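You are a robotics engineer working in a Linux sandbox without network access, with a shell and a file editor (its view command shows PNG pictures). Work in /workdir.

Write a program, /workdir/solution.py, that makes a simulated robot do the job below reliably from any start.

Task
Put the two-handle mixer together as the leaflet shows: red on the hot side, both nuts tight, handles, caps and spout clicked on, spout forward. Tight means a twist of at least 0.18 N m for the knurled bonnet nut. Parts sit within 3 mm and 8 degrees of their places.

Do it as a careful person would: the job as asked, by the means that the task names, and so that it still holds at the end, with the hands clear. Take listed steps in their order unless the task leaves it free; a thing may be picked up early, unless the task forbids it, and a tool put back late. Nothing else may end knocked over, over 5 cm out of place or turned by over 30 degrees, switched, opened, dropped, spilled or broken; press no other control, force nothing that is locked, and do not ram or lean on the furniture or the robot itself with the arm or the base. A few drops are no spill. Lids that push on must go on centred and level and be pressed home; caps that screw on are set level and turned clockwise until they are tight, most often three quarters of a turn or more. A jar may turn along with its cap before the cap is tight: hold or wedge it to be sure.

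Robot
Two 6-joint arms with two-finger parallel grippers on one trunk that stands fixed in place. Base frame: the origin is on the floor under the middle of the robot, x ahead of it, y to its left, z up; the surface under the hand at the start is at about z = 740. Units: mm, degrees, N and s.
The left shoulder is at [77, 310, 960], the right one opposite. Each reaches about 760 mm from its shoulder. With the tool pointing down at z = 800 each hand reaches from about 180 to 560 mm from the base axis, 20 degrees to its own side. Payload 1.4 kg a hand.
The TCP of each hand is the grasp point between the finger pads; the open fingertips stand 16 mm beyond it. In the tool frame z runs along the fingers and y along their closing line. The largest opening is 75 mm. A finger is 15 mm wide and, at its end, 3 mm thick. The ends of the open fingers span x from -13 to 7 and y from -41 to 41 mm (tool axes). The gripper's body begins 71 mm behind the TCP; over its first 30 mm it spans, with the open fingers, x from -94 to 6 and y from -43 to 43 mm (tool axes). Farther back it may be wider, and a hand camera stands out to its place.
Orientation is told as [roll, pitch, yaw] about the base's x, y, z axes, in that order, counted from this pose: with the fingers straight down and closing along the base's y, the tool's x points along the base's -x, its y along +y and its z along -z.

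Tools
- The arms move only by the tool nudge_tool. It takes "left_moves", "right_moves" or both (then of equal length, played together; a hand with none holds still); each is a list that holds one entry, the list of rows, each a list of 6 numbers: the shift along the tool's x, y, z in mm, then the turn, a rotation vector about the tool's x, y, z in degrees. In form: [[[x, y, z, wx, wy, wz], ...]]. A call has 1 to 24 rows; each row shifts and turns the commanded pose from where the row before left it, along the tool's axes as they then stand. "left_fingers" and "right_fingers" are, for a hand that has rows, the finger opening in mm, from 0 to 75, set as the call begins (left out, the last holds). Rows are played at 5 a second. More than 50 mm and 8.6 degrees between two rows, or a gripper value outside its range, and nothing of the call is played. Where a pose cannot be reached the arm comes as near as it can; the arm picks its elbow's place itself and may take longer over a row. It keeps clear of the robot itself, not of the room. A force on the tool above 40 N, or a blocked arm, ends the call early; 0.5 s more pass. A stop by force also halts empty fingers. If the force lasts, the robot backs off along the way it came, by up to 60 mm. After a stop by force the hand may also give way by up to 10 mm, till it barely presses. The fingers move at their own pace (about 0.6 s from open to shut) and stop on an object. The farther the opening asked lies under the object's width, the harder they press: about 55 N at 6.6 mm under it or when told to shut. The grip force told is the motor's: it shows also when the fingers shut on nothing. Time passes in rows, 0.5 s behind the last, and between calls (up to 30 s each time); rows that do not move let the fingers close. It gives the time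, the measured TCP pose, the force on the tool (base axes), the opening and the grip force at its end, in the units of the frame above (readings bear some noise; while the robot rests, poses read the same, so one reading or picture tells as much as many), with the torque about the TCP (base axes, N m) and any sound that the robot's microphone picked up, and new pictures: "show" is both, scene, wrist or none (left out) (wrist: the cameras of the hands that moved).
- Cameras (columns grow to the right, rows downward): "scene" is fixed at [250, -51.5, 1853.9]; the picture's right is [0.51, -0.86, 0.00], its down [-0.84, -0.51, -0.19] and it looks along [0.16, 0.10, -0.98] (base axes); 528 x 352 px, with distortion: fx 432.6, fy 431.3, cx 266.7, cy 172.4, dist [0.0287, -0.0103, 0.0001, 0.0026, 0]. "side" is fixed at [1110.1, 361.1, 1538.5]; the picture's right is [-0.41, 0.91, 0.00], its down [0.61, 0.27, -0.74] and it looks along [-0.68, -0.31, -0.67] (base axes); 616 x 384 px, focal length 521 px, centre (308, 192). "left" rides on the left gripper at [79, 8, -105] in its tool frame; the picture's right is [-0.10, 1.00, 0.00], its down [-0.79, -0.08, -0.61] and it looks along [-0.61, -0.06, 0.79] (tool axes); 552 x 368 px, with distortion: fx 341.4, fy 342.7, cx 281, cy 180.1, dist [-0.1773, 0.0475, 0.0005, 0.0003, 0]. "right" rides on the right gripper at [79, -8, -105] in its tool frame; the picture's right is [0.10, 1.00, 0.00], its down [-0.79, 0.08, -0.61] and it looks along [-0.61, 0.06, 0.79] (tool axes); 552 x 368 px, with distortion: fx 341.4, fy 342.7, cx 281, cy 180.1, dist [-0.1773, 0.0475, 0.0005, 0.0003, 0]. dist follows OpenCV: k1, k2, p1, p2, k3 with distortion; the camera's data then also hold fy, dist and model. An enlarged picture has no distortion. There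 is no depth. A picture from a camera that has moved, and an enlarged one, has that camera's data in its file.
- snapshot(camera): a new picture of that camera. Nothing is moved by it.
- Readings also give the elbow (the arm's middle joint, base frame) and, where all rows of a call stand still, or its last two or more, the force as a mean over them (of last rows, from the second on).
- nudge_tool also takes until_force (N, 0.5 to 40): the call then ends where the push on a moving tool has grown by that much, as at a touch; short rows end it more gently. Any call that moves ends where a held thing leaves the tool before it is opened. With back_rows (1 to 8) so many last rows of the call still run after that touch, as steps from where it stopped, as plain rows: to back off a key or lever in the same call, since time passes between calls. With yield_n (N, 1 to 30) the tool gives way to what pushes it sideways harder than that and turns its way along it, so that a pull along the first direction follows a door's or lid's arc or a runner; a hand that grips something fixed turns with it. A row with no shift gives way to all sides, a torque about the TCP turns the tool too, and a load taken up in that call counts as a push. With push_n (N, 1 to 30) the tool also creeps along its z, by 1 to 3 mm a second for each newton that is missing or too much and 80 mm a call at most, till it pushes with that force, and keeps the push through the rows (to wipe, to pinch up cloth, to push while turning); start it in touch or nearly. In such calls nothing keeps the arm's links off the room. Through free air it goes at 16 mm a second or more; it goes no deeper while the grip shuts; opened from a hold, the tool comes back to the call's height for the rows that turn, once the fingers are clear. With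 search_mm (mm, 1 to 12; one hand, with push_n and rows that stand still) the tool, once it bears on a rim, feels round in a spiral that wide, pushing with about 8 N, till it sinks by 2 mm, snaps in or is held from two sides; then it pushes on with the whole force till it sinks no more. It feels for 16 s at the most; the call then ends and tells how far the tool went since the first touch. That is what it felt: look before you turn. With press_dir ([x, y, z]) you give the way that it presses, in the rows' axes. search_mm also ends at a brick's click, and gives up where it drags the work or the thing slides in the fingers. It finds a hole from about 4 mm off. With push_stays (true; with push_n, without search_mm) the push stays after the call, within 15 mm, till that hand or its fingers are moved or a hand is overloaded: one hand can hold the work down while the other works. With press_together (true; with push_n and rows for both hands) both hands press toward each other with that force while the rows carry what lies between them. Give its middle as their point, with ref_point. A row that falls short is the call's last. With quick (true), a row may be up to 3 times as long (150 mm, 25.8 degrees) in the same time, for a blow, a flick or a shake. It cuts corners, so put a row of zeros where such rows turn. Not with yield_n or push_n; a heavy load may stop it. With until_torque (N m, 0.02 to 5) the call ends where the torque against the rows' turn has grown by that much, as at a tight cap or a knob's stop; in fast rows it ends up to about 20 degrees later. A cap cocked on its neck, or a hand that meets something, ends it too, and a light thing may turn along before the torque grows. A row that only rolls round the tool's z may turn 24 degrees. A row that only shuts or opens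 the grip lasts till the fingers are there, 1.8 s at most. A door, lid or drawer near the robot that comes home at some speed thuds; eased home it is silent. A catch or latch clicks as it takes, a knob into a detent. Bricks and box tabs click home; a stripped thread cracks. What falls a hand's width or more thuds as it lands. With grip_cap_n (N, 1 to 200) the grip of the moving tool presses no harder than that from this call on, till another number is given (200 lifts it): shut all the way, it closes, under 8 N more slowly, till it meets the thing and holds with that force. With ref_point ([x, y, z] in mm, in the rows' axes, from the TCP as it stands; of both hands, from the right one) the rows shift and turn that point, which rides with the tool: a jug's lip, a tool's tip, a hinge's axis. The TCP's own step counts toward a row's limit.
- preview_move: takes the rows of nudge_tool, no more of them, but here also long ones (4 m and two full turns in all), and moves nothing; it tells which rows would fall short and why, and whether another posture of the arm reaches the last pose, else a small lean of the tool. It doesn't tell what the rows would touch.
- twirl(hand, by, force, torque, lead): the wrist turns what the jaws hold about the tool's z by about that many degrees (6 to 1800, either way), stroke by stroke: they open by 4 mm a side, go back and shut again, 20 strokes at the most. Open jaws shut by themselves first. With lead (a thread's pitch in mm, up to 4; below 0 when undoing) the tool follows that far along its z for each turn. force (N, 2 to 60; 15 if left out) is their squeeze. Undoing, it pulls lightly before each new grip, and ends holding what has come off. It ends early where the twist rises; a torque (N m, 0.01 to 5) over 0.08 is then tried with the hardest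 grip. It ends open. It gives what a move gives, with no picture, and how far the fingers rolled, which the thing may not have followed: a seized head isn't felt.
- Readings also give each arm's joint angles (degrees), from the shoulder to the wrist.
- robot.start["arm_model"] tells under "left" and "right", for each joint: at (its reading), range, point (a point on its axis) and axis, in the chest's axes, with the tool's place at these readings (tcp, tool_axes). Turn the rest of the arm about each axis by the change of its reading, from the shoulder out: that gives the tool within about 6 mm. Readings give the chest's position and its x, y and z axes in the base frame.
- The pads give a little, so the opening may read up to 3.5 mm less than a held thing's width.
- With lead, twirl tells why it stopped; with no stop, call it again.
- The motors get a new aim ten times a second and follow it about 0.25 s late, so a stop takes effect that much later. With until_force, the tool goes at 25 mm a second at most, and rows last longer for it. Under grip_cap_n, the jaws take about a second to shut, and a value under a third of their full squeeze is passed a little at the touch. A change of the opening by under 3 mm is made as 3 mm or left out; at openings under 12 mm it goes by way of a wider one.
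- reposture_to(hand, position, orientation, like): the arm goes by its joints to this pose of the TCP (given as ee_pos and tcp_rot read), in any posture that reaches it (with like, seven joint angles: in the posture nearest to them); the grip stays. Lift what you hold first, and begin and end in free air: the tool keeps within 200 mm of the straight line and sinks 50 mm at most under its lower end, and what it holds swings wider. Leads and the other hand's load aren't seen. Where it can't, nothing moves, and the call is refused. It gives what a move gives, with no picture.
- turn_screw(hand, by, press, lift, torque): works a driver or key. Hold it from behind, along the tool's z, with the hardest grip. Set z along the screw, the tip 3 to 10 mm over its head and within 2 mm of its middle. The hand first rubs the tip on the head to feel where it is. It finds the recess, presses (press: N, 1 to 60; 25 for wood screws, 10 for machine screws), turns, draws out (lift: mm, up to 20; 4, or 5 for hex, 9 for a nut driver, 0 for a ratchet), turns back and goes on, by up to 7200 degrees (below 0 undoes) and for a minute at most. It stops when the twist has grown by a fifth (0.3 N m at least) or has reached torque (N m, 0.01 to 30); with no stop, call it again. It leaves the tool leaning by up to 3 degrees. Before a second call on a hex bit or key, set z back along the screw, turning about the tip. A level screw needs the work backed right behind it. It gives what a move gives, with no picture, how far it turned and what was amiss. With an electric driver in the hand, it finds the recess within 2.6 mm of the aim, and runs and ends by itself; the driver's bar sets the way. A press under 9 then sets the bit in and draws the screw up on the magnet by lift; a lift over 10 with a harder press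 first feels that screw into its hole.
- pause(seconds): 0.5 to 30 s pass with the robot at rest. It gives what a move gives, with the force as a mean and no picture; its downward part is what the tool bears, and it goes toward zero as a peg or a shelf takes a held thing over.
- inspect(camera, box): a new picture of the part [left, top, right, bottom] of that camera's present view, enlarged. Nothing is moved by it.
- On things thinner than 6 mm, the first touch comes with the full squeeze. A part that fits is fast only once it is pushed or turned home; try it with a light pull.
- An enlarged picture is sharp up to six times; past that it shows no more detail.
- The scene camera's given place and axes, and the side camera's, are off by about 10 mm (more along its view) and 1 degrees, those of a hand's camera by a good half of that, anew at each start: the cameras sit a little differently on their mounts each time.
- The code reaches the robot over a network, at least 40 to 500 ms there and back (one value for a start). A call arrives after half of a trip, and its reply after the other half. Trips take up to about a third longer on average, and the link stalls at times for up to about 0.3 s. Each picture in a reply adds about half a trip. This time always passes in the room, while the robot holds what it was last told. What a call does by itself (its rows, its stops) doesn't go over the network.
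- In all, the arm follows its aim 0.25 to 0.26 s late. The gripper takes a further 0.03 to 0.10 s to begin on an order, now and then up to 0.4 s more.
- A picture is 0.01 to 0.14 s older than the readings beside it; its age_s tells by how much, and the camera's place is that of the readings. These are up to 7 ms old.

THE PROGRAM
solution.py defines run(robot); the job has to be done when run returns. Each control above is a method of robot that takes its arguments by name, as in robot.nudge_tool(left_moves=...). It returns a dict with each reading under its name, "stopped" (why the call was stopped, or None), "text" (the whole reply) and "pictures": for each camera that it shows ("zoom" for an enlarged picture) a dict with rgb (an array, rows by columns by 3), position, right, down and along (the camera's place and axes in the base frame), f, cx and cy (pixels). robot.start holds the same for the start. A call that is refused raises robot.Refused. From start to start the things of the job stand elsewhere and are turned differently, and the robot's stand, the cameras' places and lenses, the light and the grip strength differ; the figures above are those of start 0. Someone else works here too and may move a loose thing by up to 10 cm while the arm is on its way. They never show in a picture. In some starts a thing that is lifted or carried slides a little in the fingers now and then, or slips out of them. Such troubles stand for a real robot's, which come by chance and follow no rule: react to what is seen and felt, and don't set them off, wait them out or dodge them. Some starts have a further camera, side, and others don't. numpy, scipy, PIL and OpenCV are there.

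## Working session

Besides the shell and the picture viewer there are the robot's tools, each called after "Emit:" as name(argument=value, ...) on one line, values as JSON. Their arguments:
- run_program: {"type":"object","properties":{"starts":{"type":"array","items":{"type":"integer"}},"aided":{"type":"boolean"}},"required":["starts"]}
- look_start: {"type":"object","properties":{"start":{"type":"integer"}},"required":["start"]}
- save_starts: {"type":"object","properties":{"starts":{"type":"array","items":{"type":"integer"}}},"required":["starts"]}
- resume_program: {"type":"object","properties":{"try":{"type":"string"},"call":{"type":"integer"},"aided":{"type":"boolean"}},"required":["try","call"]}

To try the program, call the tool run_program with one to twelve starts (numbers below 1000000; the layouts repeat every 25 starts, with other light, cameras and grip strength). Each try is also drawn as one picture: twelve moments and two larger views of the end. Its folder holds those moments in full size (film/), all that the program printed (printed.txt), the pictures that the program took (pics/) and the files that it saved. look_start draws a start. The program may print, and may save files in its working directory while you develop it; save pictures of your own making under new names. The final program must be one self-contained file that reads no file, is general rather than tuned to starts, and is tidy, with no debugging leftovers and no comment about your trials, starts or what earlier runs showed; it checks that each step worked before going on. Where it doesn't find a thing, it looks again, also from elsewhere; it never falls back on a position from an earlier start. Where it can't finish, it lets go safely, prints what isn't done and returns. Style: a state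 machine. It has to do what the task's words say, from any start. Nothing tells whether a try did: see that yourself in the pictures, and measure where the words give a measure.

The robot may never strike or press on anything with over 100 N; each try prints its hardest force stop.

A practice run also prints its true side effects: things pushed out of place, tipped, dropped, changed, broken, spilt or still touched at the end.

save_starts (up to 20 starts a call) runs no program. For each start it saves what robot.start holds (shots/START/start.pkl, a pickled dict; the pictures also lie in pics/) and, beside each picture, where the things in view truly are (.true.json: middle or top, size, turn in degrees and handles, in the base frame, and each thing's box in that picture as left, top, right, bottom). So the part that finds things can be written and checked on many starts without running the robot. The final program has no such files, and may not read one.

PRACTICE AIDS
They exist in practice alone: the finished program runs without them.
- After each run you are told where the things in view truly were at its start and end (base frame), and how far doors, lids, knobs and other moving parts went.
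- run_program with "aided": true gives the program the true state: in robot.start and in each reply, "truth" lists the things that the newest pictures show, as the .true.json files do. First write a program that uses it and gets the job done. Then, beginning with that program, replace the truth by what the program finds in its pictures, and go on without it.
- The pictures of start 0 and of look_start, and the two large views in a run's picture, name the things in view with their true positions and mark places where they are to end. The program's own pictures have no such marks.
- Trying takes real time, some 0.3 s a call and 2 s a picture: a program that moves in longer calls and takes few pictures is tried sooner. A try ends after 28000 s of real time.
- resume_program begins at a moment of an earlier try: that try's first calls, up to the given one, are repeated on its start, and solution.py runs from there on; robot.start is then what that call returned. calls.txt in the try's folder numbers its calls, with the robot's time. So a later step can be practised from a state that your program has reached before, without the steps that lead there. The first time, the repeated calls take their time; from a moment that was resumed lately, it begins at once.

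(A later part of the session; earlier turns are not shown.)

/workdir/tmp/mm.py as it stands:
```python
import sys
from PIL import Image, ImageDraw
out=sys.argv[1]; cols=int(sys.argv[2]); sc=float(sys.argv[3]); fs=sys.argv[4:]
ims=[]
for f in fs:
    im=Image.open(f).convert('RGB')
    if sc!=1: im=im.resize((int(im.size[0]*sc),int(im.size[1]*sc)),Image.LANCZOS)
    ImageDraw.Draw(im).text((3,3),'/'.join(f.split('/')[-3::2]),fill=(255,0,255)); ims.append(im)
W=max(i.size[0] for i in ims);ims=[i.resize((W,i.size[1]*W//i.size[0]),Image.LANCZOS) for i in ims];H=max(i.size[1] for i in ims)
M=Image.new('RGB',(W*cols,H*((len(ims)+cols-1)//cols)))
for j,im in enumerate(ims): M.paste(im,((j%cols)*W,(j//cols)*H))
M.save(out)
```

Emit:
run_program(starts=[1,2,4,7,9,11,14,22])

```text
start 1: the program ran to its end; ended at 1471 s after 1120 calls; force stops 0; side effects: none; picture: runs/034_start1/film.png
truly, at the start (base frame, mm): faucet body middle [540.0, -10.0, 783.0], turned -99.0 degrees; rubber seat middle [396.0, 196.0, 745.0], turned 156.0 degrees; hot cartridge middle [600.0, 280.0, 775.0], turned -90.0 degrees; cover bell middle [525.0, 340.0, 768.0], turned -90.0 degrees; rubber seat middle [445.0, -330.0, 749.0], turned -90.0 degrees; cold cartridge middle [600.0, -265.0, 775.0], turned -90.0 degrees; cover bell middle [525.0, -210.0, 768.0], turned -90.0 degrees; drain lift rod middle [600.0, 210.0, 794.0], turned -90.0 degrees; knurled bonnet nut middle [450.0, 280.0, 752.0], turned -90.0 degrees; red banded handle middle [530.0, 185.0, 759.0], turned -111.0 degrees; hot index cap middle [418.0, 357.0, 752.0], turned -177.0 degrees; knurled bonnet nut middle [450.0, -270.0, 752.0], turned -90.0 degrees; blue banded handle middle [525.0,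 -290.0, 759.0], turned -90.0 degrees; cold index cap middle [404.0, -132.0, 748.0], turned -98.0 degrees; faucet spout middle [564.0, -335.0, 801.0], turned -90.0 degrees; faucet fittings tray middle [525.0, -270.0, 754.0], turned -90.0 degrees
truly, at the end (base frame, mm): faucet body middle [309.0, 2.0, 783.0], turned -101.0 degrees; hot cartridge middle [323.0, 76.0, 833.0], turned -128.0 degrees; cover bell middle [322.0, 77.0, 816.0], turned -135.0 degrees; rubber seat middle [295.0, -73.0, 797.0], turned 2.0 degrees; cold cartridge middle [294.0, -73.0, 833.0], turned -45.0 degrees; cover bell middle [294.0, -74.0, 816.0], turned -52.0 degrees; drain lift rod middle [332.0, -3.0, 842.0], turned -108.0 degrees; knurled bonnet nut middle [323.0, 77.0, 827.0], turned -135.0 degrees; red banded handle middle [323.0, 76.0, 864.0], turned -164.0 degrees; hot index cap middle [323.0, 76.0, 881.0], turned 62.0 degrees; knurled bonnet nut middle [295.0, -73.0, 827.0], turned -54.0 degrees; blue banded handle middle [294.0, -73.0, 864.0], turned -116.0 degrees; cold index cap middle [294.0, -73.0, 881.0], turned -103.0 degrees; faucet spout middle [275.0, 8.0, 850.0], turned -101.0 degrees; faucet fittings tray middle [521.0, -269.0, 754.0], turned -90.0 degrees; faucet tray middle [525.0, 280.0, 754.0], turned -90.0 degrees
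Trouble: the fingers missed the hot seat.
The mixer is put together.
calls 1120 real 1812 s cpu 145

start 2: the program ran to its end; ended at 273 s after 252 calls; force stops 0; side effects: fc tray left is still touched; fc seat hot is still touched; picture: runs/034_start2/film.png
truly, at the start (base frame, mm): faucet body middle [515.0, 19.0, 783.0], turned -96.0 degrees; rubber seat middle [395.0, 251.0, 745.0], turned 8.0 degrees; hot cartridge middle [600.0, 280.0, 775.0], turned -90.0 degrees; cover bell middle [525.0, 340.0, 768.0], turned -90.0 degrees; rubber seat middle [445.0, -330.0, 749.0], turned -90.0 degrees; cold cartridge middle [600.0, -265.0, 775.0], turned -90.0 degrees; cover bell middle [525.0, -210.0, 768.0], turned -90.0 degrees; drain lift rod middle [600.0, 210.0, 794.0], turned -90.0 degrees; knurled bonnet nut middle [381.0, 190.0, 748.0], turned 0.0 degrees; red banded handle middle [496.0, 196.0, 759.0], turned -94.0 degrees; hot index cap middle [405.0, 411.0, 748.0], turned -12.0 degrees; knurled bonnet nut middle [382.0, -175.0, 748.0], turned -101.0 degrees; blue banded handle middle [525.0, -290.0, 759.0], turned -90.0 degrees; cold index cap middle [473.0, -150.0, 749.0], turned 100.0 degrees; faucet spout middle [564.0, -335.0, 801.0], turned -90.0 degrees; faucet tray middle [525.0, 280.0, 754.0], turned -90.0 degrees
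truly, at the end (base frame, mm): faucet body middle [305.0, -4.0, 783.0], turned -104.0 degrees; rubber seat middle [389.0, 251.0, 745.0], turned 11.0 degrees; hot cartridge middle [593.0, 280.0, 775.0], turned -89.0 degrees; cover bell middle [518.0, 339.0, 768.0], turned -89.0 degrees; rubber seat middle [445.0, -330.0, 749.0], turned -90.0 degrees; cold cartridge middle [600.0, -265.0, 775.0], turned -90.0 degrees; cover bell middle [525.0, -210.0, 768.0], turned -90.0 degrees; drain lift rod middle [593.0, 210.0, 794.0], turned -89.0 degrees; knurled bonnet nut middle [381.0, 190.0, 748.0], turned 0.0 degrees; red banded handle middle [490.0, 195.0, 759.0], turned -94.0 degrees; hot index cap middle [405.0, 411.0, 748.0], turned -12.0 degrees; knurled bonnet nut middle [382.0, -175.0, 748.0], turned -101.0 degrees; blue banded handle middle [525.0, -290.0, 759.0], turned -90.0 degrees; cold index cap middle [473.0, -150.0, 749.0], turned 100.0 degrees; faucet spout middle [564.0, -335.0, 801.0], turned -90.0 degrees; faucet tray middle [517.0, 279.0, 754.0], turned -89.0 degrees
Trouble: the fingers missed the hot seat.
Trouble: the fingers missed the hot seat.
Trouble: the fingers missed the hot seat.
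Trouble: the fingers missed the hot seat.
Trouble: the fingers missed the hot seat.
Not done: hot seat, cold seat, hot cartridge, cold cartridge, hot nut, cold nut, hot bell, cold bell, hot handle, cold handle, hot cap, cold cap, spout, rod.
calls 252 real 316 s cpu 38

start 4: the program ran to its end; ended at 1313 s after 1002 calls; force stops 0; side effects: none; picture: runs/034_start4/film.png
truly, at the start (base frame, mm): faucet body middle [508.0, -144.0, 783.0], turned 15.0 degrees; rubber seat middle [505.0, 190.0, 749.0], turned 108.0 degrees; hot cartridge middle [600.0, 180.0, 775.0], turned -90.0 degrees; cover bell middle [525.0, 240.0, 768.0], turned -90.0 degrees; rubber seat middle [445.0, -430.0, 749.0], turned -90.0 degrees; cold cartridge middle [600.0, -365.0, 775.0], turned -90.0 degrees; cover bell middle [525.0, -310.0, 768.0], turned -90.0 degrees; drain lift rod middle [600.0, 110.0, 794.0], turned -90.0 degrees; knurled bonnet nut middle [289.0, 105.0, 748.0], turned -28.0 degrees; red banded handle middle [498.0, 118.0, 759.0], turned 121.0 degrees; hot index cap middle [336.0, 259.0, 748.0], turned 42.0 degrees; knurled bonnet nut middle [444.0, -336.0, 752.0], turned -78.0 degrees; blue banded handle middle [525.0, -390.0, 759.0], turned -90.0 degrees; cold index cap middle [380.0, -325.0, 748.0], turned -26.0 degrees; faucet spout middle [564.0, -435.0, 801.0], turned -90.0 degrees; faucet fittings tray middle [525.0, -370.0, 754.0], turned -90.0 degrees
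truly, at the end (base frame, mm): faucet body middle [306.0, -64.0, 783.0], turned -87.0 degrees; rubber seat middle [301.0, 11.0, 797.0], turned 76.0 degrees; hot cartridge middle [302.0, 11.0, 833.0], turned -124.0 degrees; cover bell middle [302.0, 11.0, 816.0], turned -128.0 degrees; cold cartridge middle [310.0, -140.0, 833.0], turned -47.0 degrees; cover bell middle [310.0, -140.0, 816.0], turned -54.0 degrees; drain lift rod middle [600.0, 110.0, 794.0], turned -90.0 degrees; red banded handle middle [302.0, 11.0, 864.0], turned 81.0 degrees; hot index cap middle [302.0, 11.0, 881.0], turned 5.0 degrees; knurled bonnet nut middle [310.0, -140.0, 827.0], turned -33.0 degrees; blue banded handle middle [310.0, -140.0, 864.0], turned -135.0 degrees; cold index cap middle [380.0, -325.0, 748.0], turned -26.0 degrees; faucet spout middle [564.0, -435.0, 801.0], turned -90.0 degrees; faucet fittings tray middle [525.0, -370.0, 754.0], turned -90.0 degrees
Trouble: the cold cap is not to be seen.
Trouble: the cold cap is not to be seen.
Trouble: the cold cap is not to be seen.
Trouble: the cold cap is not to be seen.
Trouble: the cold cap is not to be seen.
Not done: cold cap, spout, rod.
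calls 1002 real 1593 s cpu 130

start 7: the program ran to its end; ended at 1312 s after 1039 calls; force stops 0; side effects: none; picture: runs/034_start7/film.png
truly, at the start (base frame, mm): faucet body middle [519.0, -95.0, 783.0], turned 18.0 degrees; rubber seat middle [425.0, 136.0, 749.0], turned 63.0 degrees; hot cartridge middle [600.0, 180.0, 775.0], turned -90.0 degrees; cover bell middle [525.0, 240.0, 768.0], turned -90.0 degrees; rubber seat middle [445.0, -430.0, 749.0], turned -90.0 degrees; cold cartridge middle [600.0, -365.0, 775.0], turned -90.0 degrees; cover bell middle [525.0, -310.0, 768.0], turned -90.0 degrees; drain lift rod middle [600.0, 110.0, 794.0], turned -90.0 degrees; knurled bonnet nut middle [382.0, 61.0, 748.0], turned 120.0 degrees; red banded handle middle [531.0, 92.0, 759.0], turned -70.0 degrees; hot index cap middle [330.0, 312.0, 748.0], turned 46.0 degrees; knurled bonnet nut middle [450.0, -370.0, 752.0], turned -90.0 degrees; blue banded handle middle [525.0, -390.0, 759.0], turned -90.0 degrees; cold index cap middle [385.0, -348.0, 748.0], turned -13.0 degrees; faucet spout middle [564.0, -435.0, 801.0], turned -90.0 degrees; faucet fittings tray middle [525.0, -370.0, 754.0], turned -90.0 degrees
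truly, at the end (base frame, mm): faucet body middle [247.0, -52.0, 783.0], turned -84.0 degrees; rubber seat middle [240.0, 23.0, 797.0], turned 1.0 degrees; hot cartridge middle [240.0, 23.0, 833.0], turned -131.0 degrees; cover bell middle [239.0, 24.0, 816.0], turned -137.0 degrees; rubber seat middle [255.0, -127.0, 797.0], turned -6.0 degrees; cold cartridge middle [256.0, -127.0, 833.0], turned -46.0 degrees; cover bell middle [255.0, -127.0, 816.0], turned -52.0 degrees; drain lift rod middle [600.0, 110.0, 794.0], turned -90.0 degrees; knurled bonnet nut middle [240.0, 24.0, 827.0], turned 121.0 degrees; red banded handle middle [240.0, 23.0, 864.0], turned -131.0 degrees; hot index cap middle [240.0, 23.0, 881.0], turned -10.0 degrees; knurled bonnet nut middle [255.0, -128.0, 827.0], turned -64.0 degrees; blue banded handle middle [256.0, -127.0, 864.0], turned -122.0 degrees; cold index cap middle [385.0, -348.0, 748.0], turned -13.0 degrees; faucet spout middle [564.0, -435.0, 801.0], turned -90.0 degrees; faucet fittings tray middle [525.0, -370.0, 754.0], turned -90.0 degrees
Trouble: the hot cap is not to be seen.
Trouble: the cold cap is not to be seen.
Trouble: the cold cap is not to be seen.
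Trouble: the cold cap is not to be seen.
Trouble: the cold cap is not to be seen.
Trouble: the cold cap is not to be seen.
Not done: cold cap, spout, rod.
calls 1039 real 1608 s cpu 133

start 9: the program ran to its end; ended at 1468 s after 1272 calls; force stops 0; side effects: none; picture: runs/034_start9/film.png
truly, at the start (base frame, mm): faucet body middle [538.0, -135.0, 783.0], turned -10.0 degrees; rubber seat middle [439.0, 48.0, 745.0], turned 68.0 degrees; hot cartridge middle [614.0, 189.0, 775.0], turned -88.0 degrees; cover bell middle [538.0, 247.0, 768.0], turned -88.0 degrees; rubber seat middle [444.0, -411.0, 749.0], turned -91.0 degrees; cold cartridge middle [600.0, -349.0, 775.0], turned -91.0 degrees; cover bell middle [526.0, -293.0, 768.0], turned -91.0 degrees; drain lift rod middle [616.0, 119.0, 794.0], turned -88.0 degrees; knurled bonnet nut middle [377.0, 40.0, 748.0], turned 4.0 degrees; red banded handle middle [495.0, 46.0, 755.0], turned 178.0 degrees; hot index cap middle [330.0, 215.0, 748.0], turned -95.0 degrees; knurled bonnet nut middle [465.0, -330.0, 752.0], turned -1.0 degrees; blue banded handle middle [525.0, -373.0, 759.0], turned -91.0 degrees; cold index cap middle [450.0, -273.0, 752.0], turned -117.0 degrees; faucet spout middle [563.0, -418.0, 801.0], turned -91.0 degrees; faucet fittings tray middle [525.0, -353.0, 754.0], turned -91.0 degrees
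truly, at the end (base frame, mm): faucet body middle [276.0, -45.0, 783.0], turned -87.0 degrees; rubber seat middle [272.0, 31.0, 797.0], turned 90.0 degrees; hot cartridge middle [272.0, 30.0, 833.0], turned -135.0 degrees; cover bell middle [272.0, 31.0, 816.0], turned -137.0 degrees; rubber seat middle [280.0, -120.0, 797.0], turned 10.0 degrees; cold cartridge middle [280.0, -120.0, 833.0], turned -42.0 degrees; cover bell middle [279.0, -121.0, 816.0], turned -48.0 degrees; drain lift rod middle [383.0, -90.0, 745.0], turned 42.0 degrees; knurled bonnet nut middle [273.0, 31.0, 827.0], turned -21.0 degrees; red banded handle middle [272.0, 30.0, 864.0], turned -176.0 degrees; hot index cap middle [272.0, 30.0, 881.0], turned -133.0 degrees; knurled bonnet nut middle [280.0, -121.0, 827.0], turned 53.0 degrees; blue banded handle middle [280.0, -120.0, 864.0], turned -127.0 degrees; cold index cap middle [280.0, -120.0, 881.0], turned -77.0 degrees; faucet spout middle [242.0, -48.0, 850.0], turned -85.0 degrees; faucet tray middle [539.0, 187.0, 754.0], turned -88.0 degrees
Trouble: the rod is not in its place.
Trouble: the rod is not where it was.
Trouble: the rod is not where it was.
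Trouble: the rod is not where it was.
Trouble: the rod is not where it was.
Not done: rod.
calls 1272 real 1975 s cpu 165

start 11: the program ran to its end; ended at 1390 s after 1185 calls; force stops 0; side effects: none; picture: runs/034_start11/film.png
truly, at the start (base frame, mm): faucet body middle [533.0, 14.0, 783.0], turned -77.0 degrees; rubber seat middle [437.0, 278.0, 749.0], turned 72.0 degrees; hot cartridge middle [600.0, 280.0, 775.0], turned -90.0 degrees; cover bell middle [525.0, 340.0, 768.0], turned -90.0 degrees; rubber seat middle [448.0, -323.0, 749.0], turned -86.0 degrees; cold cartridge middle [598.0, -247.0, 775.0], turned -86.0 degrees; cover bell middle [519.0, -198.0, 768.0], turned -86.0 degrees; drain lift rod middle [600.0, 210.0, 794.0], turned -90.0 degrees; knurled bonnet nut middle [376.0, 249.0, 748.0], turned 3.0 degrees; red banded handle middle [549.0, 214.0, 759.0], turned 101.0 degrees; hot index cap middle [395.0, 327.0, 750.0], turned -162.0 degrees; knurled bonnet nut middle [448.0, -263.0, 752.0], turned -86.0 degrees; blue banded handle middle [525.0, -277.0, 759.0], turned -86.0 degrees; cold index cap middle [417.0, -194.0, 752.0], turned -87.0 degrees; faucet spout middle [566.0, -320.0, 801.0], turned -86.0 degrees; faucet fittings tray middle [523.0, -258.0, 754.0], turned -86.0 degrees
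truly, at the end (base frame, mm): faucet body middle [309.0, 1.0, 783.0], turned -86.0 degrees; rubber seat middle [304.0, 76.0, 797.0], turned 29.0 degrees; hot cartridge middle [304.0, 77.0, 833.0], turned -134.0 degrees; cover bell middle [304.0, 77.0, 816.0], turned -142.0 degrees; rubber seat middle [314.0, -75.0, 797.0], turned 7.0 degrees; cold cartridge middle [314.0, -75.0, 833.0], turned -48.0 degrees; cover bell middle [314.0, -76.0, 816.0], turned -54.0 degrees; drain lift rod middle [333.0, 1.0, 842.0], turned -116.0 degrees; knurled bonnet nut middle [304.0, 76.0, 827.0], turned -41.0 degrees; red banded handle middle [304.0, 77.0, 864.0], turned 66.0 degrees; hot index cap middle [304.0, 77.0, 881.0], turned 55.0 degrees; knurled bonnet nut middle [314.0, -75.0, 827.0], turned -60.0 degrees; blue banded handle middle [314.0, -75.0, 864.0], turned -54.0 degrees; cold index cap middle [314.0, -75.0, 881.0], turned -44.0 degrees; faucet spout middle [274.0, -2.0, 850.0], turned -85.0 degrees; faucet tray middle [524.0, 280.0, 754.0], turned -90.0 degrees
Trouble: the cold handle is not where it was.
The mixer is put together.
calls 1185 real 1795 s cpu 151

start 14: the program ran to its end; ended at 140 s after 179 calls; force stops 0; side effects: none; picture: runs/034_start14/film.png
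truly, at the start (base frame, mm): faucet body middle [541.0, 12.0, 783.0], turned 75.0 degrees; rubber seat middle [429.0, 140.0, 745.0], turned 68.0 degrees; hot cartridge middle [600.0, 280.0, 775.0], turned -90.0 degrees; cover bell middle [525.0, 340.0, 768.0], turned -90.0 degrees; rubber seat middle [445.0, -330.0, 749.0], turned -90.0 degrees; cold cartridge middle [600.0, -265.0, 775.0], turned -90.0 degrees; cover bell middle [525.0, -210.0, 768.0], turned -90.0 degrees; drain lift rod middle [600.0, 210.0, 794.0], turned -90.0 degrees; knurled bonnet nut middle [381.0, 188.0, 748.0], turned -176.0 degrees; red banded handle middle [508.0, 219.0, 759.0], turned -136.0 degrees; hot index cap middle [364.0, 393.0, 748.0], turned 122.0 degrees; knurled bonnet nut middle [450.0, -270.0, 752.0], turned -90.0 degrees; blue banded handle middle [525.0, -290.0, 759.0], turned -90.0 degrees; cold index cap middle [384.0, -196.0, 748.0], turned -84.0 degrees; faucet spout middle [564.0, -335.0, 801.0], turned -90.0 degrees; faucet fittings tray middle [525.0, -270.0, 754.0], turned -90.0 degrees
truly, at the end (base frame, mm): faucet body middle [300.0, -7.0, 783.0], turned 73.0 degrees; rubber seat middle [429.0, 140.0, 745.0], turned 68.0 degrees; hot cartridge middle [600.0, 280.0, 775.0], turned -90.0 degrees; cover bell middle [525.0, 340.0, 768.0], turned -90.0 degrees; rubber seat middle [445.0, -330.0, 749.0], turned -90.0 degrees; cold cartridge middle [600.0, -265.0, 775.0], turned -90.0 degrees; cover bell middle [525.0, -210.0, 768.0], turned -90.0 degrees; drain lift rod middle [600.0, 210.0, 794.0], turned -90.0 degrees; knurled bonnet nut middle [381.0, 188.0, 748.0], turned -176.0 degrees; red banded handle middle [508.0, 219.0, 759.0], turned -136.0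 degrees; hot index cap middle [364.0, 393.0, 748.0], turned 122.0 degrees; knurled bonnet nut middle [450.0, -270.0, 752.0], turned -90.0 degrees; blue banded handle middle [525.0, -290.0, 759.0], turned -90.0 degrees; cold index cap middle [384.0, -196.0, 748.0], turned -84.0 degrees; faucet spout middle [564.0, -335.0, 801.0], turned -90.0 degrees; faucet fittings tray middle [525.0, -270.0, 754.0], turned -90.0 degrees
Trouble: the body is out of reach.
Trouble: the body is out of reach.
Trouble: the body is out of reach.
Trouble: the body is out of reach.
Trouble: the body is out of reach.
Not done: hot seat, cold seat, hot cartridge, cold cartridge, hot nut, cold nut, hot bell, cold bell, hot handle, cold handle, hot cap, cold cap, spout, rod.
calls 179 real 202 s cpu 33

start 22: the program ran to its end; ended at 1559 s after 1191 calls; force stops 0; side effects: none; picture: runs/034_start22/film.png
truly, at the start (base frame, mm): faucet body middle [554.0, -4.0, 783.0], turned 58.0 degrees; rubber seat middle [387.0, 299.0, 745.0], turned -69.0 degrees; hot cartridge middle [599.0, 265.0, 775.0], turned -102.0 degrees; cover bell middle [538.0, 339.0, 768.0], turned -102.0 degrees; rubber seat middle [445.0, -330.0, 749.0], turned -90.0 degrees; cold cartridge middle [600.0, -265.0, 775.0], turned -90.0 degrees; cover bell middle [525.0, -210.0, 768.0], turned -90.0 degrees; drain lift rod middle [584.0, 196.0, 794.0], turned -102.0 degrees; knurled bonnet nut middle [441.0, 303.0, 752.0], turned -135.0 degrees; red banded handle middle [462.0, 234.0, 759.0], turned 163.0 degrees; hot index cap middle [396.0, 361.0, 748.0], turned 141.0 degrees; knurled bonnet nut middle [462.0, -240.0, 752.0], turned 31.0 degrees; blue banded handle middle [525.0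, -290.0, 759.0], turned -90.0 degrees; cold index cap middle [395.0, -278.0, 750.0], turned 101.0 degrees; faucet spout middle [564.0, -335.0, 801.0], turned -90.0 degrees; faucet tray middle [525.0, 280.0, 754.0], turned -102.0 degrees
truly, at the end (base frame, mm): faucet body middle [298.0, 6.0, 783.0], turned -85.0 degrees; rubber seat middle [292.0, 82.0, 797.0], turned -97.0 degrees; hot cartridge middle [292.0, 82.0, 833.0], turned -142.0 degrees; cover bell middle [291.0, 82.0, 816.0], turned -149.0 degrees; rubber seat middle [304.0, -69.0, 797.0], turned -41.0 degrees; cold cartridge middle [304.0, -69.0, 833.0], turned -50.0 degrees; cover bell middle [303.0, -70.0, 816.0], turned -59.0 degrees; drain lift rod middle [323.0, 7.0, 842.0], turned -124.0 degrees; knurled bonnet nut middle [292.0, 82.0, 827.0], turned 172.0 degrees; red banded handle middle [292.0, 82.0, 864.0], turned 127.0 degrees; hot index cap middle [292.0, 82.0, 881.0], turned 88.0 degrees; knurled bonnet nut middle [304.0, -70.0, 827.0], turned 47.0 degrees; blue banded handle middle [304.0, -70.0, 864.0], turned -120.0 degrees; cold index cap middle [304.0, -70.0, 881.0], turned 54.0 degrees; faucet spout middle [264.0, 3.0, 850.0], turned -84.0 degrees; faucet tray middle [525.0, 280.0, 754.0], turned -102.0 degrees
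Trouble: the left hand was stopped on its way.
The mixer is put together.
calls 1191 real 1970 s cpu 152
```

```bash
cd /workdir/runs; grep -n "Trouble" 034_start*/log.txt | head -40; echo; awk '/== FETCH/{c++} c==1' 034_start2/log.txt | head -40; cat ../dev/sh.sh
```

```text
034_start1/log.txt:86:Trouble: the fingers missed the hot seat.
034_start11/log.txt:577:Trouble: the cold handle is not where it was.
034_start14/log.txt:79:Trouble: the body is out of reach.
034_start14/log.txt:85:Trouble: the body is out of reach.
034_start14/log.txt:91:Trouble: the body is out of reach.
034_start14/log.txt:97:Trouble: the body is out of reach.
034_start14/log.txt:103:Trouble: the body is out of reach.
034_start2/log.txt:91:Trouble: the fingers missed the hot seat.
034_start2/log.txt:105:Trouble: the fingers missed the hot seat.
034_start2/log.txt:119:Trouble: the fingers missed the hot seat.
034_start2/log.txt:133:Trouble: the fingers missed the hot seat.
034_start2/log.txt:147:Trouble: the fingers missed the hot seat.
034_start22/log.txt:288:Trouble: the left hand was stopped on its way.
034_start4/log.txt:682:Trouble: the cold cap is not to be seen.
034_start4/log.txt:688:Trouble: the cold cap is not to be seen.
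034_start4/log.txt:694:Trouble: the cold cap is not to be seen.
034_start4/log.txt:700:Trouble: the cold cap is not to be seen.
034_start4/log.txt:706:Trouble: the cold cap is not to be seen.
034_start7/log.txt:626:Trouble: the hot cap is not to be seen.
034_start7/log.txt:686:Trouble: the cold cap is not to be seen.
034_start7/log.txt:692:Trouble: the cold cap is not to be seen.
034_start7/log.txt:698:Trouble: the cold cap is not to be seen.
034_start7/log.txt:704:Trouble: the cold cap is not to be seen.
034_start7/log.txt:710:Trouble: the cold cap is not to be seen.
034_start9/log.txt:878:Trouble: the rod is not in its place.
034_start9/log.txt:887:Trouble: the rod is not where it was.
034_start9/log.txt:896:Trouble: the rod is not where it was.
034_start9/log.txt:905:Trouble: the rod is not where it was.
034_start9/log.txt:914:Trouble: the rod is not where it was.

138 == FETCH ['hot seat'] t=139 real=168 cpu=20
139   see sz hot seat ok 0.55/0.55 off [ 0.1 -0.1  0.1 -0.2 -0.1  0. ] moved [ 0.1 -0.   0.  -0.  -0.   0. ] sur 0
139    grasp hot seat left -83 (5, 38.2, np.float64(3.900066672262966))
140   see l hot seat ok 0.68 off [-1.9  0.1 -0.3 -0.2  0.  -0. ] moved [-0.3  0.  -0.  -0.1 -0.   0. ] sur 1
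141    settle 0 [2.3 0.1 2.2] [0. 0. 0. 0. 0. 0.]
142   see l hot seat ok 0.66 off [ 0.1 -0.6  0.1 -0.2 -0.4 -0. ] moved [-0.  -0.1  0.  -0.1 -0.1  0. ] sur 2
144    settle 1 [ 0.4 -0.1  0.1] [ 0.   0.2  0.3 -0.3 -0.1  0.1]
145    settle 0 [ 0.  -0.1  1.3] [ 0.   0.2  0.3 -0.3 -0.1  0.1]
146    shut 19.2 8.3
Trouble: the fingers missed the hot seat.
146 == RECOVER ['hot seat'] t=160 real=188 cpu=22
148 == SURVEY ['hot seat'] t=164 real=191 cpu=22
164   see sz body ok 0.46/0.46 off [-0.   0.1 -0.1  0.1  0.1 -0. ] moved [ 0.1 -0.   0.   0.   0.  -0. ] sur 0
164   body [ 297.6   -4.4 -103.7] {'hot handle': [[488, 195]], 'cold handle': [[518, -291]], 'bell': [[518, -211], [517, 340]], 'nut': [[376, -174], [375, 190]], 'hot cartridge': [[592, 279]], 'cold cartridge': [[593, -266]], 'hot cap': [[399, 410]], 'cold cap': [[467, -148]], 'seat': [[438, -332], [388, 251]]} missing []
#!/bin/bash
# dev/sh.sh [cols] [scale] [glob]: print the newest run and montage its pictures
cd /workdir; r=runs/$(ls runs | tail -1); [ -n "$R" ] && r=runs/$R; cut -c1-230 $r/log.txt | head -${N:-150}; rm -f tmp/a.png; python3 tmp/mm.py tmp/a.png ${1:-4} ${2:-0.6} $(ls $r/${3:-[vz]*.jpg} | sort -t/ -k3.2)
```

```bash
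cd /workdir/runs; grep -h "INSPECT" 034_start*/log.txt | sed 's/^[0-9]* *INSPECT //' | sort | grep -v seat
```

```text
cold bell [ 0.33 -0.22 -0.97 -0.09  0.58  0.01]
cold bell [ 0.34 -0.35 -0.77  0.39  0.34  0.2 ]
cold bell [ 0.44 -0.1  -0.94 -0.11  0.48 -0.12]
cold bell [-0.06 -0.32 -0.95  0.2  -0.06  0.06]
cold bell [-0.19  0.4  -0.75  0.01 -0.04 -0.03]
cold bell [-0.29  0.42 -0.88 -0.03 -0.38  0.12]
cold cap [ 0.11 -0.15 -1.28  0.26 -0.07 -0.11]
cold cap [ 0.12 -0.57 -1.01  0.11  0.33  0.12]
cold cap [ 0.17 -0.5  -1.54  0.17  0.17  0.35]
cold cap [-0.28  0.19 -1.41 -0.15 -0.02  0.07]
cold cartridge [-0.08  0.19 -0.43 -0.24 -0.14 -0.  ]
cold cartridge [-0.08 -0.18 -0.59  0.02 -0.12 -0.01]
cold cartridge [-0.1   0.07 -0.36 -0.1  -0.24 -0.01]
cold cartridge [-0.11 -0.01 -0.31 -0.06 -0.23 -0.  ]
cold cartridge [-0.16  0.13 -0.37 -0.1  -0.3  -0.01]
cold cartridge [-0.18  0.11 -0.29 -0.16 -0.36  0.02]
cold handle [ 0.01  0.05 -0.91 -0.04 -0.13 -0.15]
cold handle [ 0.07 -0.19 -0.58  0.08  0.24  0.38]
cold handle [-0.09  0.46 -0.31 -0.07  0.11  0.03]
cold handle [-0.13 -0.61  0.04  0.27  0.08  0.13]
cold handle [-0.23  0.13 -0.43 -0.03  0.05  0.07]
cold handle [-0.59  0.16 -0.85  0.04 -0.21  0.27]
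cold nut [ 0.    0.18 -0.44  0.16  0.14 -0.06]
cold nut [ 0.02  0.01 -0.57 -0.11  0.07  0.01]
cold nut [ 0.05  0.06 -0.57 -0.16  0.3   0.01]
cold nut [-0.    0.1  -0.63 -0.07 -0.13  0.11]
cold nut [-0.11  0.06 -0.5   0.04 -0.1  -0.07]
cold nut [-0.17  0.21 -0.56  0.04 -0.11  0.  ]
hot bell [ 0.24  0.46 -1.06 -0.28 -0.05  0.01]
hot bell [-0.08  0.38 -0.65 -0.1  -0.11 -0.41]
hot bell [-0.1  -0.28 -1.03  0.11 -0.19 -0.24]
hot bell [-0.16 -0.71 -1.06  0.3  -0.2   0.08]
hot bell [-0.26 -0.   -0.85  0.13 -0.36 -0.36]
hot bell [-0.32 -0.12 -1.   -0.12 -0.42 -0.06]
hot cap [ 0.2   0.23 -1.41 -0.12 -0.13  0.21]
hot cap [ 0.29  0.07 -1.06 -0.11 -0.1   0.  ]
hot cap [ 0.39  0.16 -1.54 -0.17  0.07 -0.21]
hot cap [-0.18  0.32 -1.41 -0.44 -0.1  -0.6 ]
hot cap [-0.28 -0.06 -0.82  0.2   0.08 -0.61]
hot cap [-0.44 -0.33 -0.96  0.04  0.06  0.12]
hot cartridge [ 0.01  0.19 -0.86 -0.19 -0.85 -0.04]
hot cartridge [ 0.07 -0.   -0.51 -0.4   0.13 -0.  ]
hot cartridge [ 0.11  0.11 -0.59 -0.2   0.21 -0.02]
hot cartridge [ 0.14  0.09 -0.32 -0.22  0.14 -0.03]
hot cartridge [ 0.16  0.06 -0.4  -0.15  0.33 -0.  ]
hot cartridge [-0.02 -0.16 -0.65  0.04 -0.04  0.  ]
hot handle [ 0.03  0.   -0.36 -0.05 -0.27 -0.54]
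hot handle [ 0.23  0.17 -0.59 -0.4   0.15  0.02]
hot handle [ 0.32 -0.02 -0.74 -0.21  0.07 -0.23]
hot handle [ 0.37  0.23 -0.8  -0.08  0.1   0.18]
hot handle [-0.36  0.07 -0.72 -0.06  0.14 -0.5 ]
hot handle [-0.39 -0.3  -0.37 -0.03 -0.27  0.2 ]
hot nut [ 0.02  0.19 -0.65 -0.09 -0.03 -0.21]
hot nut [ 0.03 -0.03 -0.72  0.28 -0.23 -0.02]
hot nut [ 0.23 -0.09  0.66  0.31  0.44  0.04]
hot nut [-0.04  0.27 -0.76 -0.31 -0.01 -0.06]
hot nut [-0.13  0.13 -0.68  0.01 -0.2  -0.15]
hot nut [-0.14  0.12 -0.64 -0.25 -0.04  0.05]
rod None
rod [ 0.01 -0.1   3.95  0.84 -0.13  0.  ]
rod [ 0.14  0.02 -1.26 -0.17  1.13 -0.27]
rod [ 0.25 -0.63 -0.36  0.36  4.88  0.16]
spout [ 0.02 -0.16 -0.99 -0.09  0.46  0.58]
spout [ 0.08  0.16  0.19 -0.34  0.1   1.87]
spout [-0.08 -0.07  0.3  -0.32  0.06 -0.52]
spout [0.09 0.16 0.5  0.07 0.06 0.29]
```

```bash
cd /workdir/runs; sed -n 72,104p 034_start1/log.txt | cut -c1-220; grep -n "INSPECT hot nut" 034_start*/log.txt; echo; sed -n 255,300p 034_start22/log.txt | cut -c1-260
```

```text
114   see l body ok 0.53/0.53 off [ 0.9 -1.2  1.1 -0.2 -0.1 -0.1] moved [ 0.  -0.1  0.   0.   0.   0. ] sur 1
116   see r body ok 0.47/0.47 off [-1.8 -2.1  1.6 -0.3  0.1  0.4] moved [-0.  -0.3  0.   0.   0.  -0.1] sur 3
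116 == SURVEY ['hot seat'] t=141 real=149 cpu=17
130   see sz body ok 0.50/0.50 off [ 0.   0.2 -0.6  0.1  0.1 -0. ] moved [ 0.  -0.1  0.   0.   0.  -0. ] sur 0
130   body [ 299.6   -1.2 -100.5] {'hot handle': [[521, 182]], 'cold handle': [[516, -293]], 'bell': [[516, -214], [517, 337]], 'nut': [[441, 277], [441, -273]], 'hot cartridge': [[591, 276], [406, 352]], 'cold cartridge
130 == FETCH ['hot seat'] t=145 real=159 cpu=20
131   see sz hot seat ok 0.60 off [ 1.3  0.7  0.1 -0.4  0.4  0. ] moved [ 1.4  0.7  0.  -0.1  0.1  0. ] sur 1
131    grasp hot seat left -93 (5, 38.2, np.float64(5.8470727592660445))
132   see l hot seat ok 0.61 off [-0.3 -0.3  0.4 -0.2 -0.1 -0. ] moved [-0.1 -0.1  0.  -0.  -0.   0. ] sur 0
133    settle 0 [0.9 1.1 1.7] [0. 0. 0. 0. 0. 0.]
134   see l hot seat ok 0.53/0.53 off [-0.  -0.2  0.2 -0.1 -0.2  0. ] moved [-0. -0.  0. -0. -0.  0.] sur 0
136    settle 1 [ 0.  -0.   0.1] [ 0.3  0.2  0.3 -0.3 -0.1 -0. ]
137    settle 0 [-0.8  0.  -0.3] [ 0.3  0.2  0.3 -0.3 -0.1 -0. ]
138    shut 18.7 10.6
Trouble: the fingers missed the hot seat.
138 == RECOVER ['hot seat'] t=169 real=182 cpu=21
140 == SURVEY ['hot seat'] t=172 real=186 cpu=21
154   see sz body ok 0.50/0.50 off [-0.   0.1 -0.4  0.1  0.1  0. ] moved [ 0. -0.  0.  0.  0.  0.] sur 0
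154   body [ 299.6   -1.3 -100.5] {'hot handle': [[522, 182]], 'cold handle': [[516, -293]], 'bell': [[516, -214], [517, 338]], 'nut': [[442, 277], [441, -273]], 'hot cartridge': [[592, 277]], 'cold cartridge': [[590, -2
154 == FETCH ['hot seat'] t=176 real=196 cpu=23
155   see sz hot seat ok 0.62 off [ 1.   0.5  0.1 -0.3  0.7  0. ] moved [ 1.1  0.5  0.  -0.1  0.2  0. ] sur 1
155    grasp hot seat left -3 (20, 38.2, np.float64(4.339536884177807))
156   see l hot seat ok 0.69 off [-0.9 -0.6 -0.7 -0.1  0.  -0. ] moved [-0.1 -0.1 -0.  -0.  -0.   0. ] sur 1
157    settle 0 [-2.1  0.4  1.7] [0. 0. 0. 0. 0. 0.]
158   see l hot seat ok 0.73 off [-0.2  0.1  0.2  0.1  0.1 -0. ] moved [-0.  0.  0.  0.  0. -0.] sur 0
160    settle 1 [-0.4  0.  -0.2] [-0.   0.3 -0.3 -0.4  0.  -0. ]
161    settle 0 [ 0.7 -0.7  0.1] [-0.   0.3 -0.3 -0.4  0.  -0. ]
162    shut 15.1 8.4
163    lift 5.0 [-0.06 -0.02 -3.2 ] [-1.1  0.2 -1.8]
164    lift 10.0 [-0.1  -0.29 -3.84] [ 0.4 -0.2 -1.1]
165    lift 15.0 [-0.06  0.3  -4.01] [ 4.3 -2.5 -4. ]
165 == OFFER ['hot seat'] t=200 real=214 cpu=25
168   see r body ok 0.48/0.48 off [ 0.9 -1.5 -4.8 -0.1 -0.   0. ] moved [-0.3  0.1  0.   0.   0.  -0. ] sur 4
034_start1/log.txt:329:473    INSPECT hot nut [-0.04  0.27 -0.76 -0.31 -0.01 -0.06]
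034_start11/log.txt:327:490    INSPECT hot nut [-0.13  0.13 -0.68  0.01 -0.2  -0.15]
034_start22/log.txt:362:526    INSPECT hot nut [-0.14  0.12 -0.64 -0.25 -0.04  0.05]
034_start4/log.txt:327:487    INSPECT hot nut [ 0.03 -0.03 -0.72  0.28 -0.23 -0.02]
034_start7/log.txt:326:499    INSPECT hot nut [ 0.23 -0.09  0.66  0.31  0.44  0.04]
034_start9/log.txt:336:489    INSPECT hot nut [ 0.02  0.19 -0.65 -0.09 -0.03 -0.21]

368    lower 78.3 [-0.7  0.9 80.9] [-0.1 -0.2  0.9]
369    lower 75.3 [ 0.2  0.  76.8] [-0.9 -0.8  0.2]
370    lower 69.3 [ 0.4  0.  70.6] [0.  0.1 0.8]
371    lower 63.3 [ 0.4  1.  64.3] [-0.9  0.3  0.5]
372    lower 60.3 [ 0.7  0.2 61.5] [1.4 1.1 1.1]
373    lower 57.3 [ 0.3  0.3 61.4] [ 1.4 -0.1  2.9]
374    lower 54.3 [ 0.5  1.2 61.3] [1.  0.9 7.5]
375    lower 51.3 [-0.7  1.5 60.9] [ 0.1 -1.2 12.5]
375 == FASTEN ['cold cartridge'] t=460 real=512 cpu=54
375 == CHECK ['cold cartridge'] t=460 real=512 cpu=54
378   see r body ok 0.52/0.53 off [-0.5  0.3  0.1 -0.   0.1 -0. ] moved [-0. -0.  0.  0.  0. -0.] sur 0
379   see rz body ok 0.49 off [-0.1 -0.   0.1 -0.   0.1  0. ] moved [0. 0. 0. 0. 0. 0.] sur 0
379   see rz cold cartridge ok 0.60 off [-0.1 -0.1  0.1  0.2  0.2 -0. ] moved [-0.1 -0.1  0.1  0.2  0.  -0. ] sur 0
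380   see lz body ok 0.50 off [-0.1  0.  -0.1 -0.   0.1  0.1] moved [ 0. -0.  0.  0.  0.  0.] sur 0
380   see lz cold cartridge ok 0.53/0.54 off [-0.1  0.3 -0.5 -0.2 -0.4 -0. ] moved [-0.1  0.2 -0.5 -0.3 -0.3 -0. ] sur 1
380    INSPECT cold cartridge [-0.16  0.13 -0.37 -0.1  -0.3  -0.01]
380 == SURVEY ['hot nut'] t=466 real=521 cpu=56
397   see sz body ok 0.52/0.52 off [ 0.1 -0.1  0.3 -0.2  0.1  0. ] moved [ 0.  0.  0.  0.  0. -0.] sur 1
397   body [300.7   7.1 -84.7] {'hot handle': [[462, 237]], 'cold handle': [[532, -287]], 'bell': [[536, 343], [531, -207]], 'nut': [[440, 306], [468, -237], [596, 264]], 'hot cap': [[394, 360]], 'cold cap': [[400, -275]]} missing []
397 == FETCH ['hot nut'] t=474 real=533 cpu=59
398   see sz hot nut ok 0.61 off [-0.3 -0.7  0.3  1.2 -0.4 -0. ] moved [-0.3 -0.7  0.   0.3 -0.1 -0. ] sur 1
398    grasp hot nut left 1 (5, 54.4, np.float64(8.158751147622308))
399   see l hot nut ok 0.62 off [-0.2  0.9 -0.2  0.3  0.4 -0. ] moved [-0.   0.1 -0.   0.1  0.1  0. ] sur 1
400    settle 0 [1.9 0.6 2.2] [0. 0. 0. 0. 0. 0.]
401   see l hot nut ok 0.60 off [ 0.2  0.1 -0.2  0.2  0.4  0. ] moved [ 0.   0.  -0.   0.1  0.1  0. ] sur 0
402    settle 0 [-0.5  0.4  0.3] [0. 0. 0. 0. 0. 0.]
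404    settle 1 [-0.   0.3  0. ] [ 0.1  0.2 -0.  -0.1  0.2 -0. ]
405    shut 31.3 51.3
406    lift 5.0 [-0.01  0.4  -4.6 ] [ 2.5  0.6 -0.5]
407    lift 10.0 [-2.8   0.4  -6.66] [ 1.1 -0.1 -0.8]
408    lift 15.0 [-2.45  0.12 -5.96] [ 1.4  0.1 -1.4]
408 == OFFER ['hot nut'] t=497 real=551 cpu=60
   [409] nudge_tool: stopped in row 5 (left hand): the held thing left the tool; the commanded pose is now the measured one
Trouble: the left hand was stopped on its way.
409 == RECOVER ['hot nut'] t=498 real=554 cpu=60
409 == SURVEY ['hot nut'] t=498 real=554 cpu=60
425   see sz body ok 0.52/0.52 off [ 0.1 -0.1  0.2 -0.2  0.1  0. ] moved [ 0.  0.  0.  0.  0. -0.] sur 0
425   body [300.7   7.1 -84.7] {'hot handle': [[462, 238]], 'cold handle': [[531, -287]], 'bell': [[536, 343], [531, -206]], 'nut': [[433, 304], [468, -237], [596, 264]], 'hot cap': [[394, 361]], 'cold cap': [[400, -275]]} missing []
425 == FETCH ['hot nut'] t=501 real=564 cpu=63
426   see sz hot nut ok 0.59 off [ 0.1 -0.4  0.2  1.2 -0.3 -0. ] moved [ 0.1 -0.5  0.   0.3 -0.1 -0. ] sur 1
426    grasp hot nut left 1 (5, 54.4, np.float64(9.267089857290912))
427   see l hot nut ok 0.59 off [-0.3  0.5 -0.3  0.3  0.3 -0. ] moved [-0.   0.1 -0.   0.1  0.1  0. ] sur 0
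428    settle 0 [ 1.3 -0.4  1.7] [0. 0. 0. 0. 0. 0.]
429   see l hot nut ok 0.57 off [ 0.1  0.6 -0.3 -0.1  0.4 -0. ] moved [-0.   0.1 -0.  -0.   0.1  0. ] sur 2
430    settle 0 [ 0.5 -0.8  2.7] [0. 0. 0. 0. 0. 0.]
432    settle 1 [-0.7  0.1 -0. ] [ 0.   0.3  0.  -0.1  0.1  0. ]
```

```bash
cd /workdir/runs; sed -n 560,600p 034_start11/log.txt | cut -c1-260; echo; sed -n 60,90p 034_start14/log.txt | cut -c1-260
```

```text
804    press 11 [-0.12  1.21 -0.72] [-0.4  0.7 13.3]
   [805] nudge_tool: heard: snap
805    press 14 [ 0.13  2.54 -1.73] [-0.8 -0.7 15.7]
806 == CHECK ['hot handle'] t=984 real=1241 cpu=100
809   see l body ok 0.55 off [ 0.3 -0.8  0.  -0.  -0.1 -0.2] moved [-0. -0.  0.  0.  0. -0.] sur 1
810   see lz body ok 0.52 off [-0.   0.3  0.   0.  -0.1 -0.1] moved [-0.  0.  0.  0.  0. -0.] sur 1
810   see lz hot handle ok 0.68 off [-0.2 -0.5  0.2 -0.1  0.4  0.1] moved [ 0.1 -0.2 -0.1  0.2  0.3  0. ] sur 1
811   see rz body ok 0.46 off [ 0.2  0.  -0.1  0.1 -0.1  0. ] moved [ 0. -0.  0.  0.  0. -0.] sur 0
811   see rz hot handle ok 0.66 off [ 0.2  0.3 -0.3 -0.3  0.6  0. ] moved [ 0.1  0.2 -0.3 -0.3  0.3  0. ] sur 1
811    INSPECT hot handle [-0.36  0.07 -0.72 -0.06  0.14 -0.5 ]
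811 == SURVEY ['cold handle'] t=989 real=1249 cpu=101
828   see sz body ok 0.45/0.45 off [-0.  -0.2  0.   0.1 -0.1 -0.1] moved [-0. -0.  0.  0.  0.  0.] sur 3
828   body [302.3   1.  -85.9] {'cold handle': [[518, -277]], 'hot cap': [[387, 327]], 'cold cap': [[410, -193]], 'seat': [[595, 283]]} missing []
828 == FETCH ['cold handle'] t=996 real=1259 cpu=104
829   see sz cold handle ok 0.60 off [-0.5  0.2  0.  -0.  -0.5  0. ] moved [-0.6  0.2  0.  -0.  -0.2 -0. ] sur 0
829    grasp cold handle right 78 (0, 65.4, np.float64(7.4314355945348325))
830   see r cold handle NO 0.00/0.11 off [ 3.1 19.1  0.1  0.   0.   0. ] moved [0. 0. 0. 0. 0. 0.] sur 0
Trouble: the cold handle is not where it was.
830 == RECOVER ['cold handle'] t=1007 real=1268 cpu=106
832 == SURVEY ['cold handle'] t=1010 real=1270 cpu=106
848   see sz body ok 0.45/0.45 off [-0.1 -0.2  0.   0.1  0.  -0.1] moved [-0. -0.  0.  0.  0.  0.] sur 3
848   body [302.3   1.  -85.9] {'cold handle': [[532, -204]], 'hot cap': [[387, 327]], 'cold cap': [[410, -193]], 'seat': [[595, 283]]} missing []
848 == FETCH ['cold handle'] t=1015 real=1280 cpu=110
849   see sz cold handle ok 0.63 off [-0.2  0.4  0.1  0.2 -0.7  0. ] moved [-0.3  0.4  0.   0.  -0.3  0. ] sur 0
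849    grasp cold handle right 12 (10, 65.4, np.float64(20.323222796105853))
850   see r cold handle ok 0.65 off [-0.6  0.5 -0.8 -0.1  0.7 -0. ] moved [-0.1  0.  -0.  -0.   0.2 -0. ] sur 1
851    settle 0 [ 0.8 -0.7  2.9] [0. 0. 0. 0. 0. 0.]
852   see r cold handle ok 0.64 off [-0.   0.2 -0.7 -0.1  0.8 -0. ] moved [-0.   0.  -0.  -0.   0.2  0. ] sur 1
853    settle 0 [-0.5 -1.5  2.3] [0. 0. 0. 0. 0. 0.]
858    settle 4 [-0.7  0.3 -1.6] [ 0.1  0.4  0.4 -0.6 -0.2  0.4]
859    shut 42.9 55.4
860    lift 5.0 [-2.14 -0.25 -4.58] [-9.7 -1.5 -0.6]
861    lift 10.0 [-0.55  0.22 -4.79] [ 9.2  2.3 -1.9]
862    lift 15.0 [-2.12 -0.31 -8.78] [-2.2  0.  -1.3]
862 == OFFER ['cold handle'] t=1038 real=1298 cpu=111
865   see l body ok 0.39/0.40 off [-1.2 -1.3 -1.1 -0.2  0.2 -0.1] moved [-0.  0.  0.  0.  0. -0.] sur 1
865   see r body ok 0.41/0.41 off [-0.8 -0.2  0.4  0.   0.2  0.1] moved [-0. -0.  0.  0.  0. -0.] sur 1
866   see rz body ok 0.42 off [-0.   0.   0.5  0.  -0.  -0. ] moved [-0.  0.  0.  0.  0. -0.] sur 2
866   see rz cold cartridge ok 0.58 off [ 0.2 -0.3 -0.2  0.2  0.2 -0. ] moved [-0.   0.  -0.   0.   0.1  0. ] sur 2
866   see rz cold handle ok 0.60 off [-0.1  0.6 -1.1 -0.4 -0.4 -0. ] moved [-0.1  0.2 -0.7 -0.4 -0.2  0. ] sur 1
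867   see lz body NO 0.00 off [0. 0. 0. 0. 0. 0.] moved [0. 0. 0. 0. 0. 0.] sur 1

86    slide [401.7  -4.6  77.2] [ 2.7 -6.7 -1.7] [-6.19 -1.27  5.    0.    0.    0.23] 738.4 [6.6 3.1 0.1] 29.0
87    slide [401.4  -6.8  76.9] [ 2.9 -4.5 -1.4] [-5.6  -2.17  5.    0.    0.    0.16] 739.0 [ 7.7  2.3 -0.3] 29.0
88    slide [397.2  -9.   76.3] [-2.8 -2.3 -0.8] [-6.17 -2.63  5.    0.    0.    0.12] 739.3 [ 8.3  3.6 -0.2] 29.0
89    slide [385.5 -13.4  75. ] [-1.2  2.   0.5] [-6.4  -2.22  5.    0.    0.    0.14] 739.5 [ 9.4 -2.2 -2.9] 29.0
90    slide [375.9 -15.5  74.5] [-1.5  4.1  1. ] [-6.71 -1.4   5.    0.    0.    0.2 ] 739.1 [ 9.2  0.2 -0.9] 29.0
91    slide [365.1 -15.6  74.5] [-0.7  4.2  0.9] [-6.85 -0.55  5.    0.    0.    0.24] 739.1 [ 9.3 -0.9 -0.4] 29.0
92    slide [356.2 -14.3  74.5] [-1.9  2.9  1. ] [-7.23  0.04  5.    0.    0.    0.29] 739.2 [13.4 -4.6  0.4] 29.0
93    slide [344.8 -11.8  74.9] [-0.4  0.4  0.6] [-7.32  0.13  5.    0.    0.    0.32] 738.6 [ 3.2  4.7 -0.1] 29.0
94    slide [337.9 -11.3  75.5] [-3.6 -0.  -0. ] [-8.03  0.13  5.    0.    0.    0.32] 738.8 [10.1 -0.6 -0.5] 29.0
95    slide [325.7  -9.8  75.8] [-1.3 -1.5 -0.3] [-8.3  -0.17  5.    0.    0.    0.31] 739.0 [10.1  0.2  0.3] 28.8
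96    slide [316.8  -9.9  75.5] [-2.5 -1.4 -0. ] [-8.79 -0.46  5.    0.    0.    0.31] 739.1 [13.  -2.4  0.4] 29.0
97    slide [299.7  -7.9  72.3] [4.7 6.6 3.2] [-7.85  0.86  5.    0.    0.    0.47] 739.1 [11.4 -8.1  0.6] 29.0
98    slide [297.4  -5.9  72.6] [6.9 4.6 2.9] [-6.46  1.78  5.    0.    0.    0.61] 739.1 [ 7.4 -3.7 -0.4] 29.0
99    slide [297.8  -5.9  72.8] [6.6 4.6 2.6] [-5.14  2.69  5.    0.    0.    0.74] 739.0 [ 6.  -0.8 -0.4] 29.0
100    slide [299.9  -3.8  73.9] [4.5 2.4 1.6] [-4.24  3.17  5.    0.    0.    0.82] 739.2 [  7.2 -10.7   0. ] 29.0
103 == SURVEY ['hot seat'] t=116 real=149 cpu=16
119   see sz body ok 0.48/0.48 off [-3.9 -5.6  0.1 -0.2  0.1 -1.7] moved [-1.3 -2.   0.   0.   0.  -1.6] sur 2
119   body [301.4  -5.6  72.2] {'hot handle': [[511, 219]], 'cold handle': [[525, -290]], 'bell': [[526, -210], [529, 341]], 'nut': [[450, -270], [383, 189]], 'hot cartridge': [[603, 279]], 'cold cartridge': [[600, -265]], 'hot cap': [[367, 393]], 'cold cap': 
119 == HAUL ['hot seat'] t=119 real=159 cpu=19
Trouble: the body is out of reach.
119 == RECOVER ['hot seat'] t=119 real=160 cpu=20
119 == SURVEY ['hot seat'] t=119 real=160 cpu=20
134   see sz body ok 0.49/0.49 off [ 0.  -0.1  0.1 -0.1 -0.   0. ] moved [0. 0. 0. 0. 0. 0.] sur 0
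134   body [301.4  -5.6  72.2] {'hot handle': [[511, 219]], 'cold handle': [[525, -290]], 'bell': [[525, -210], [529, 341]], 'nut': [[450, -270], [383, 189]], 'hot cartridge': [[603, 280]], 'cold cartridge': [[600, -265]], 'hot cap': [[367, 393]], 'cold cap': 
134 == HAUL ['hot seat'] t=119 real=169 cpu=22
Trouble: the body is out of reach.
134 == RECOVER ['hot seat'] t=119 real=170 cpu=23
134 == SURVEY ['hot seat'] t=119 real=170 cpu=23
149   see sz body ok 0.49/0.49 off [ 0.  -0.   0.2 -0.1 -0.   0. ] moved [0. 0. 0. 0. 0. 0.] sur 0
149   body [301.3  -5.6  72.2] {'hot handle': [[511, 219]], 'cold handle': [[525, -290]], 'bell': [[525, -210], [529, 341]], 'nut': [[450, -270], [383, 189]], 'hot cartridge': [[603, 280]], 'cold cartridge': [[600, -265]], 'hot cap': [[367, 393]], 'cold cap': 
149 == HAUL ['hot seat'] t=119 real=179 cpu=26
```

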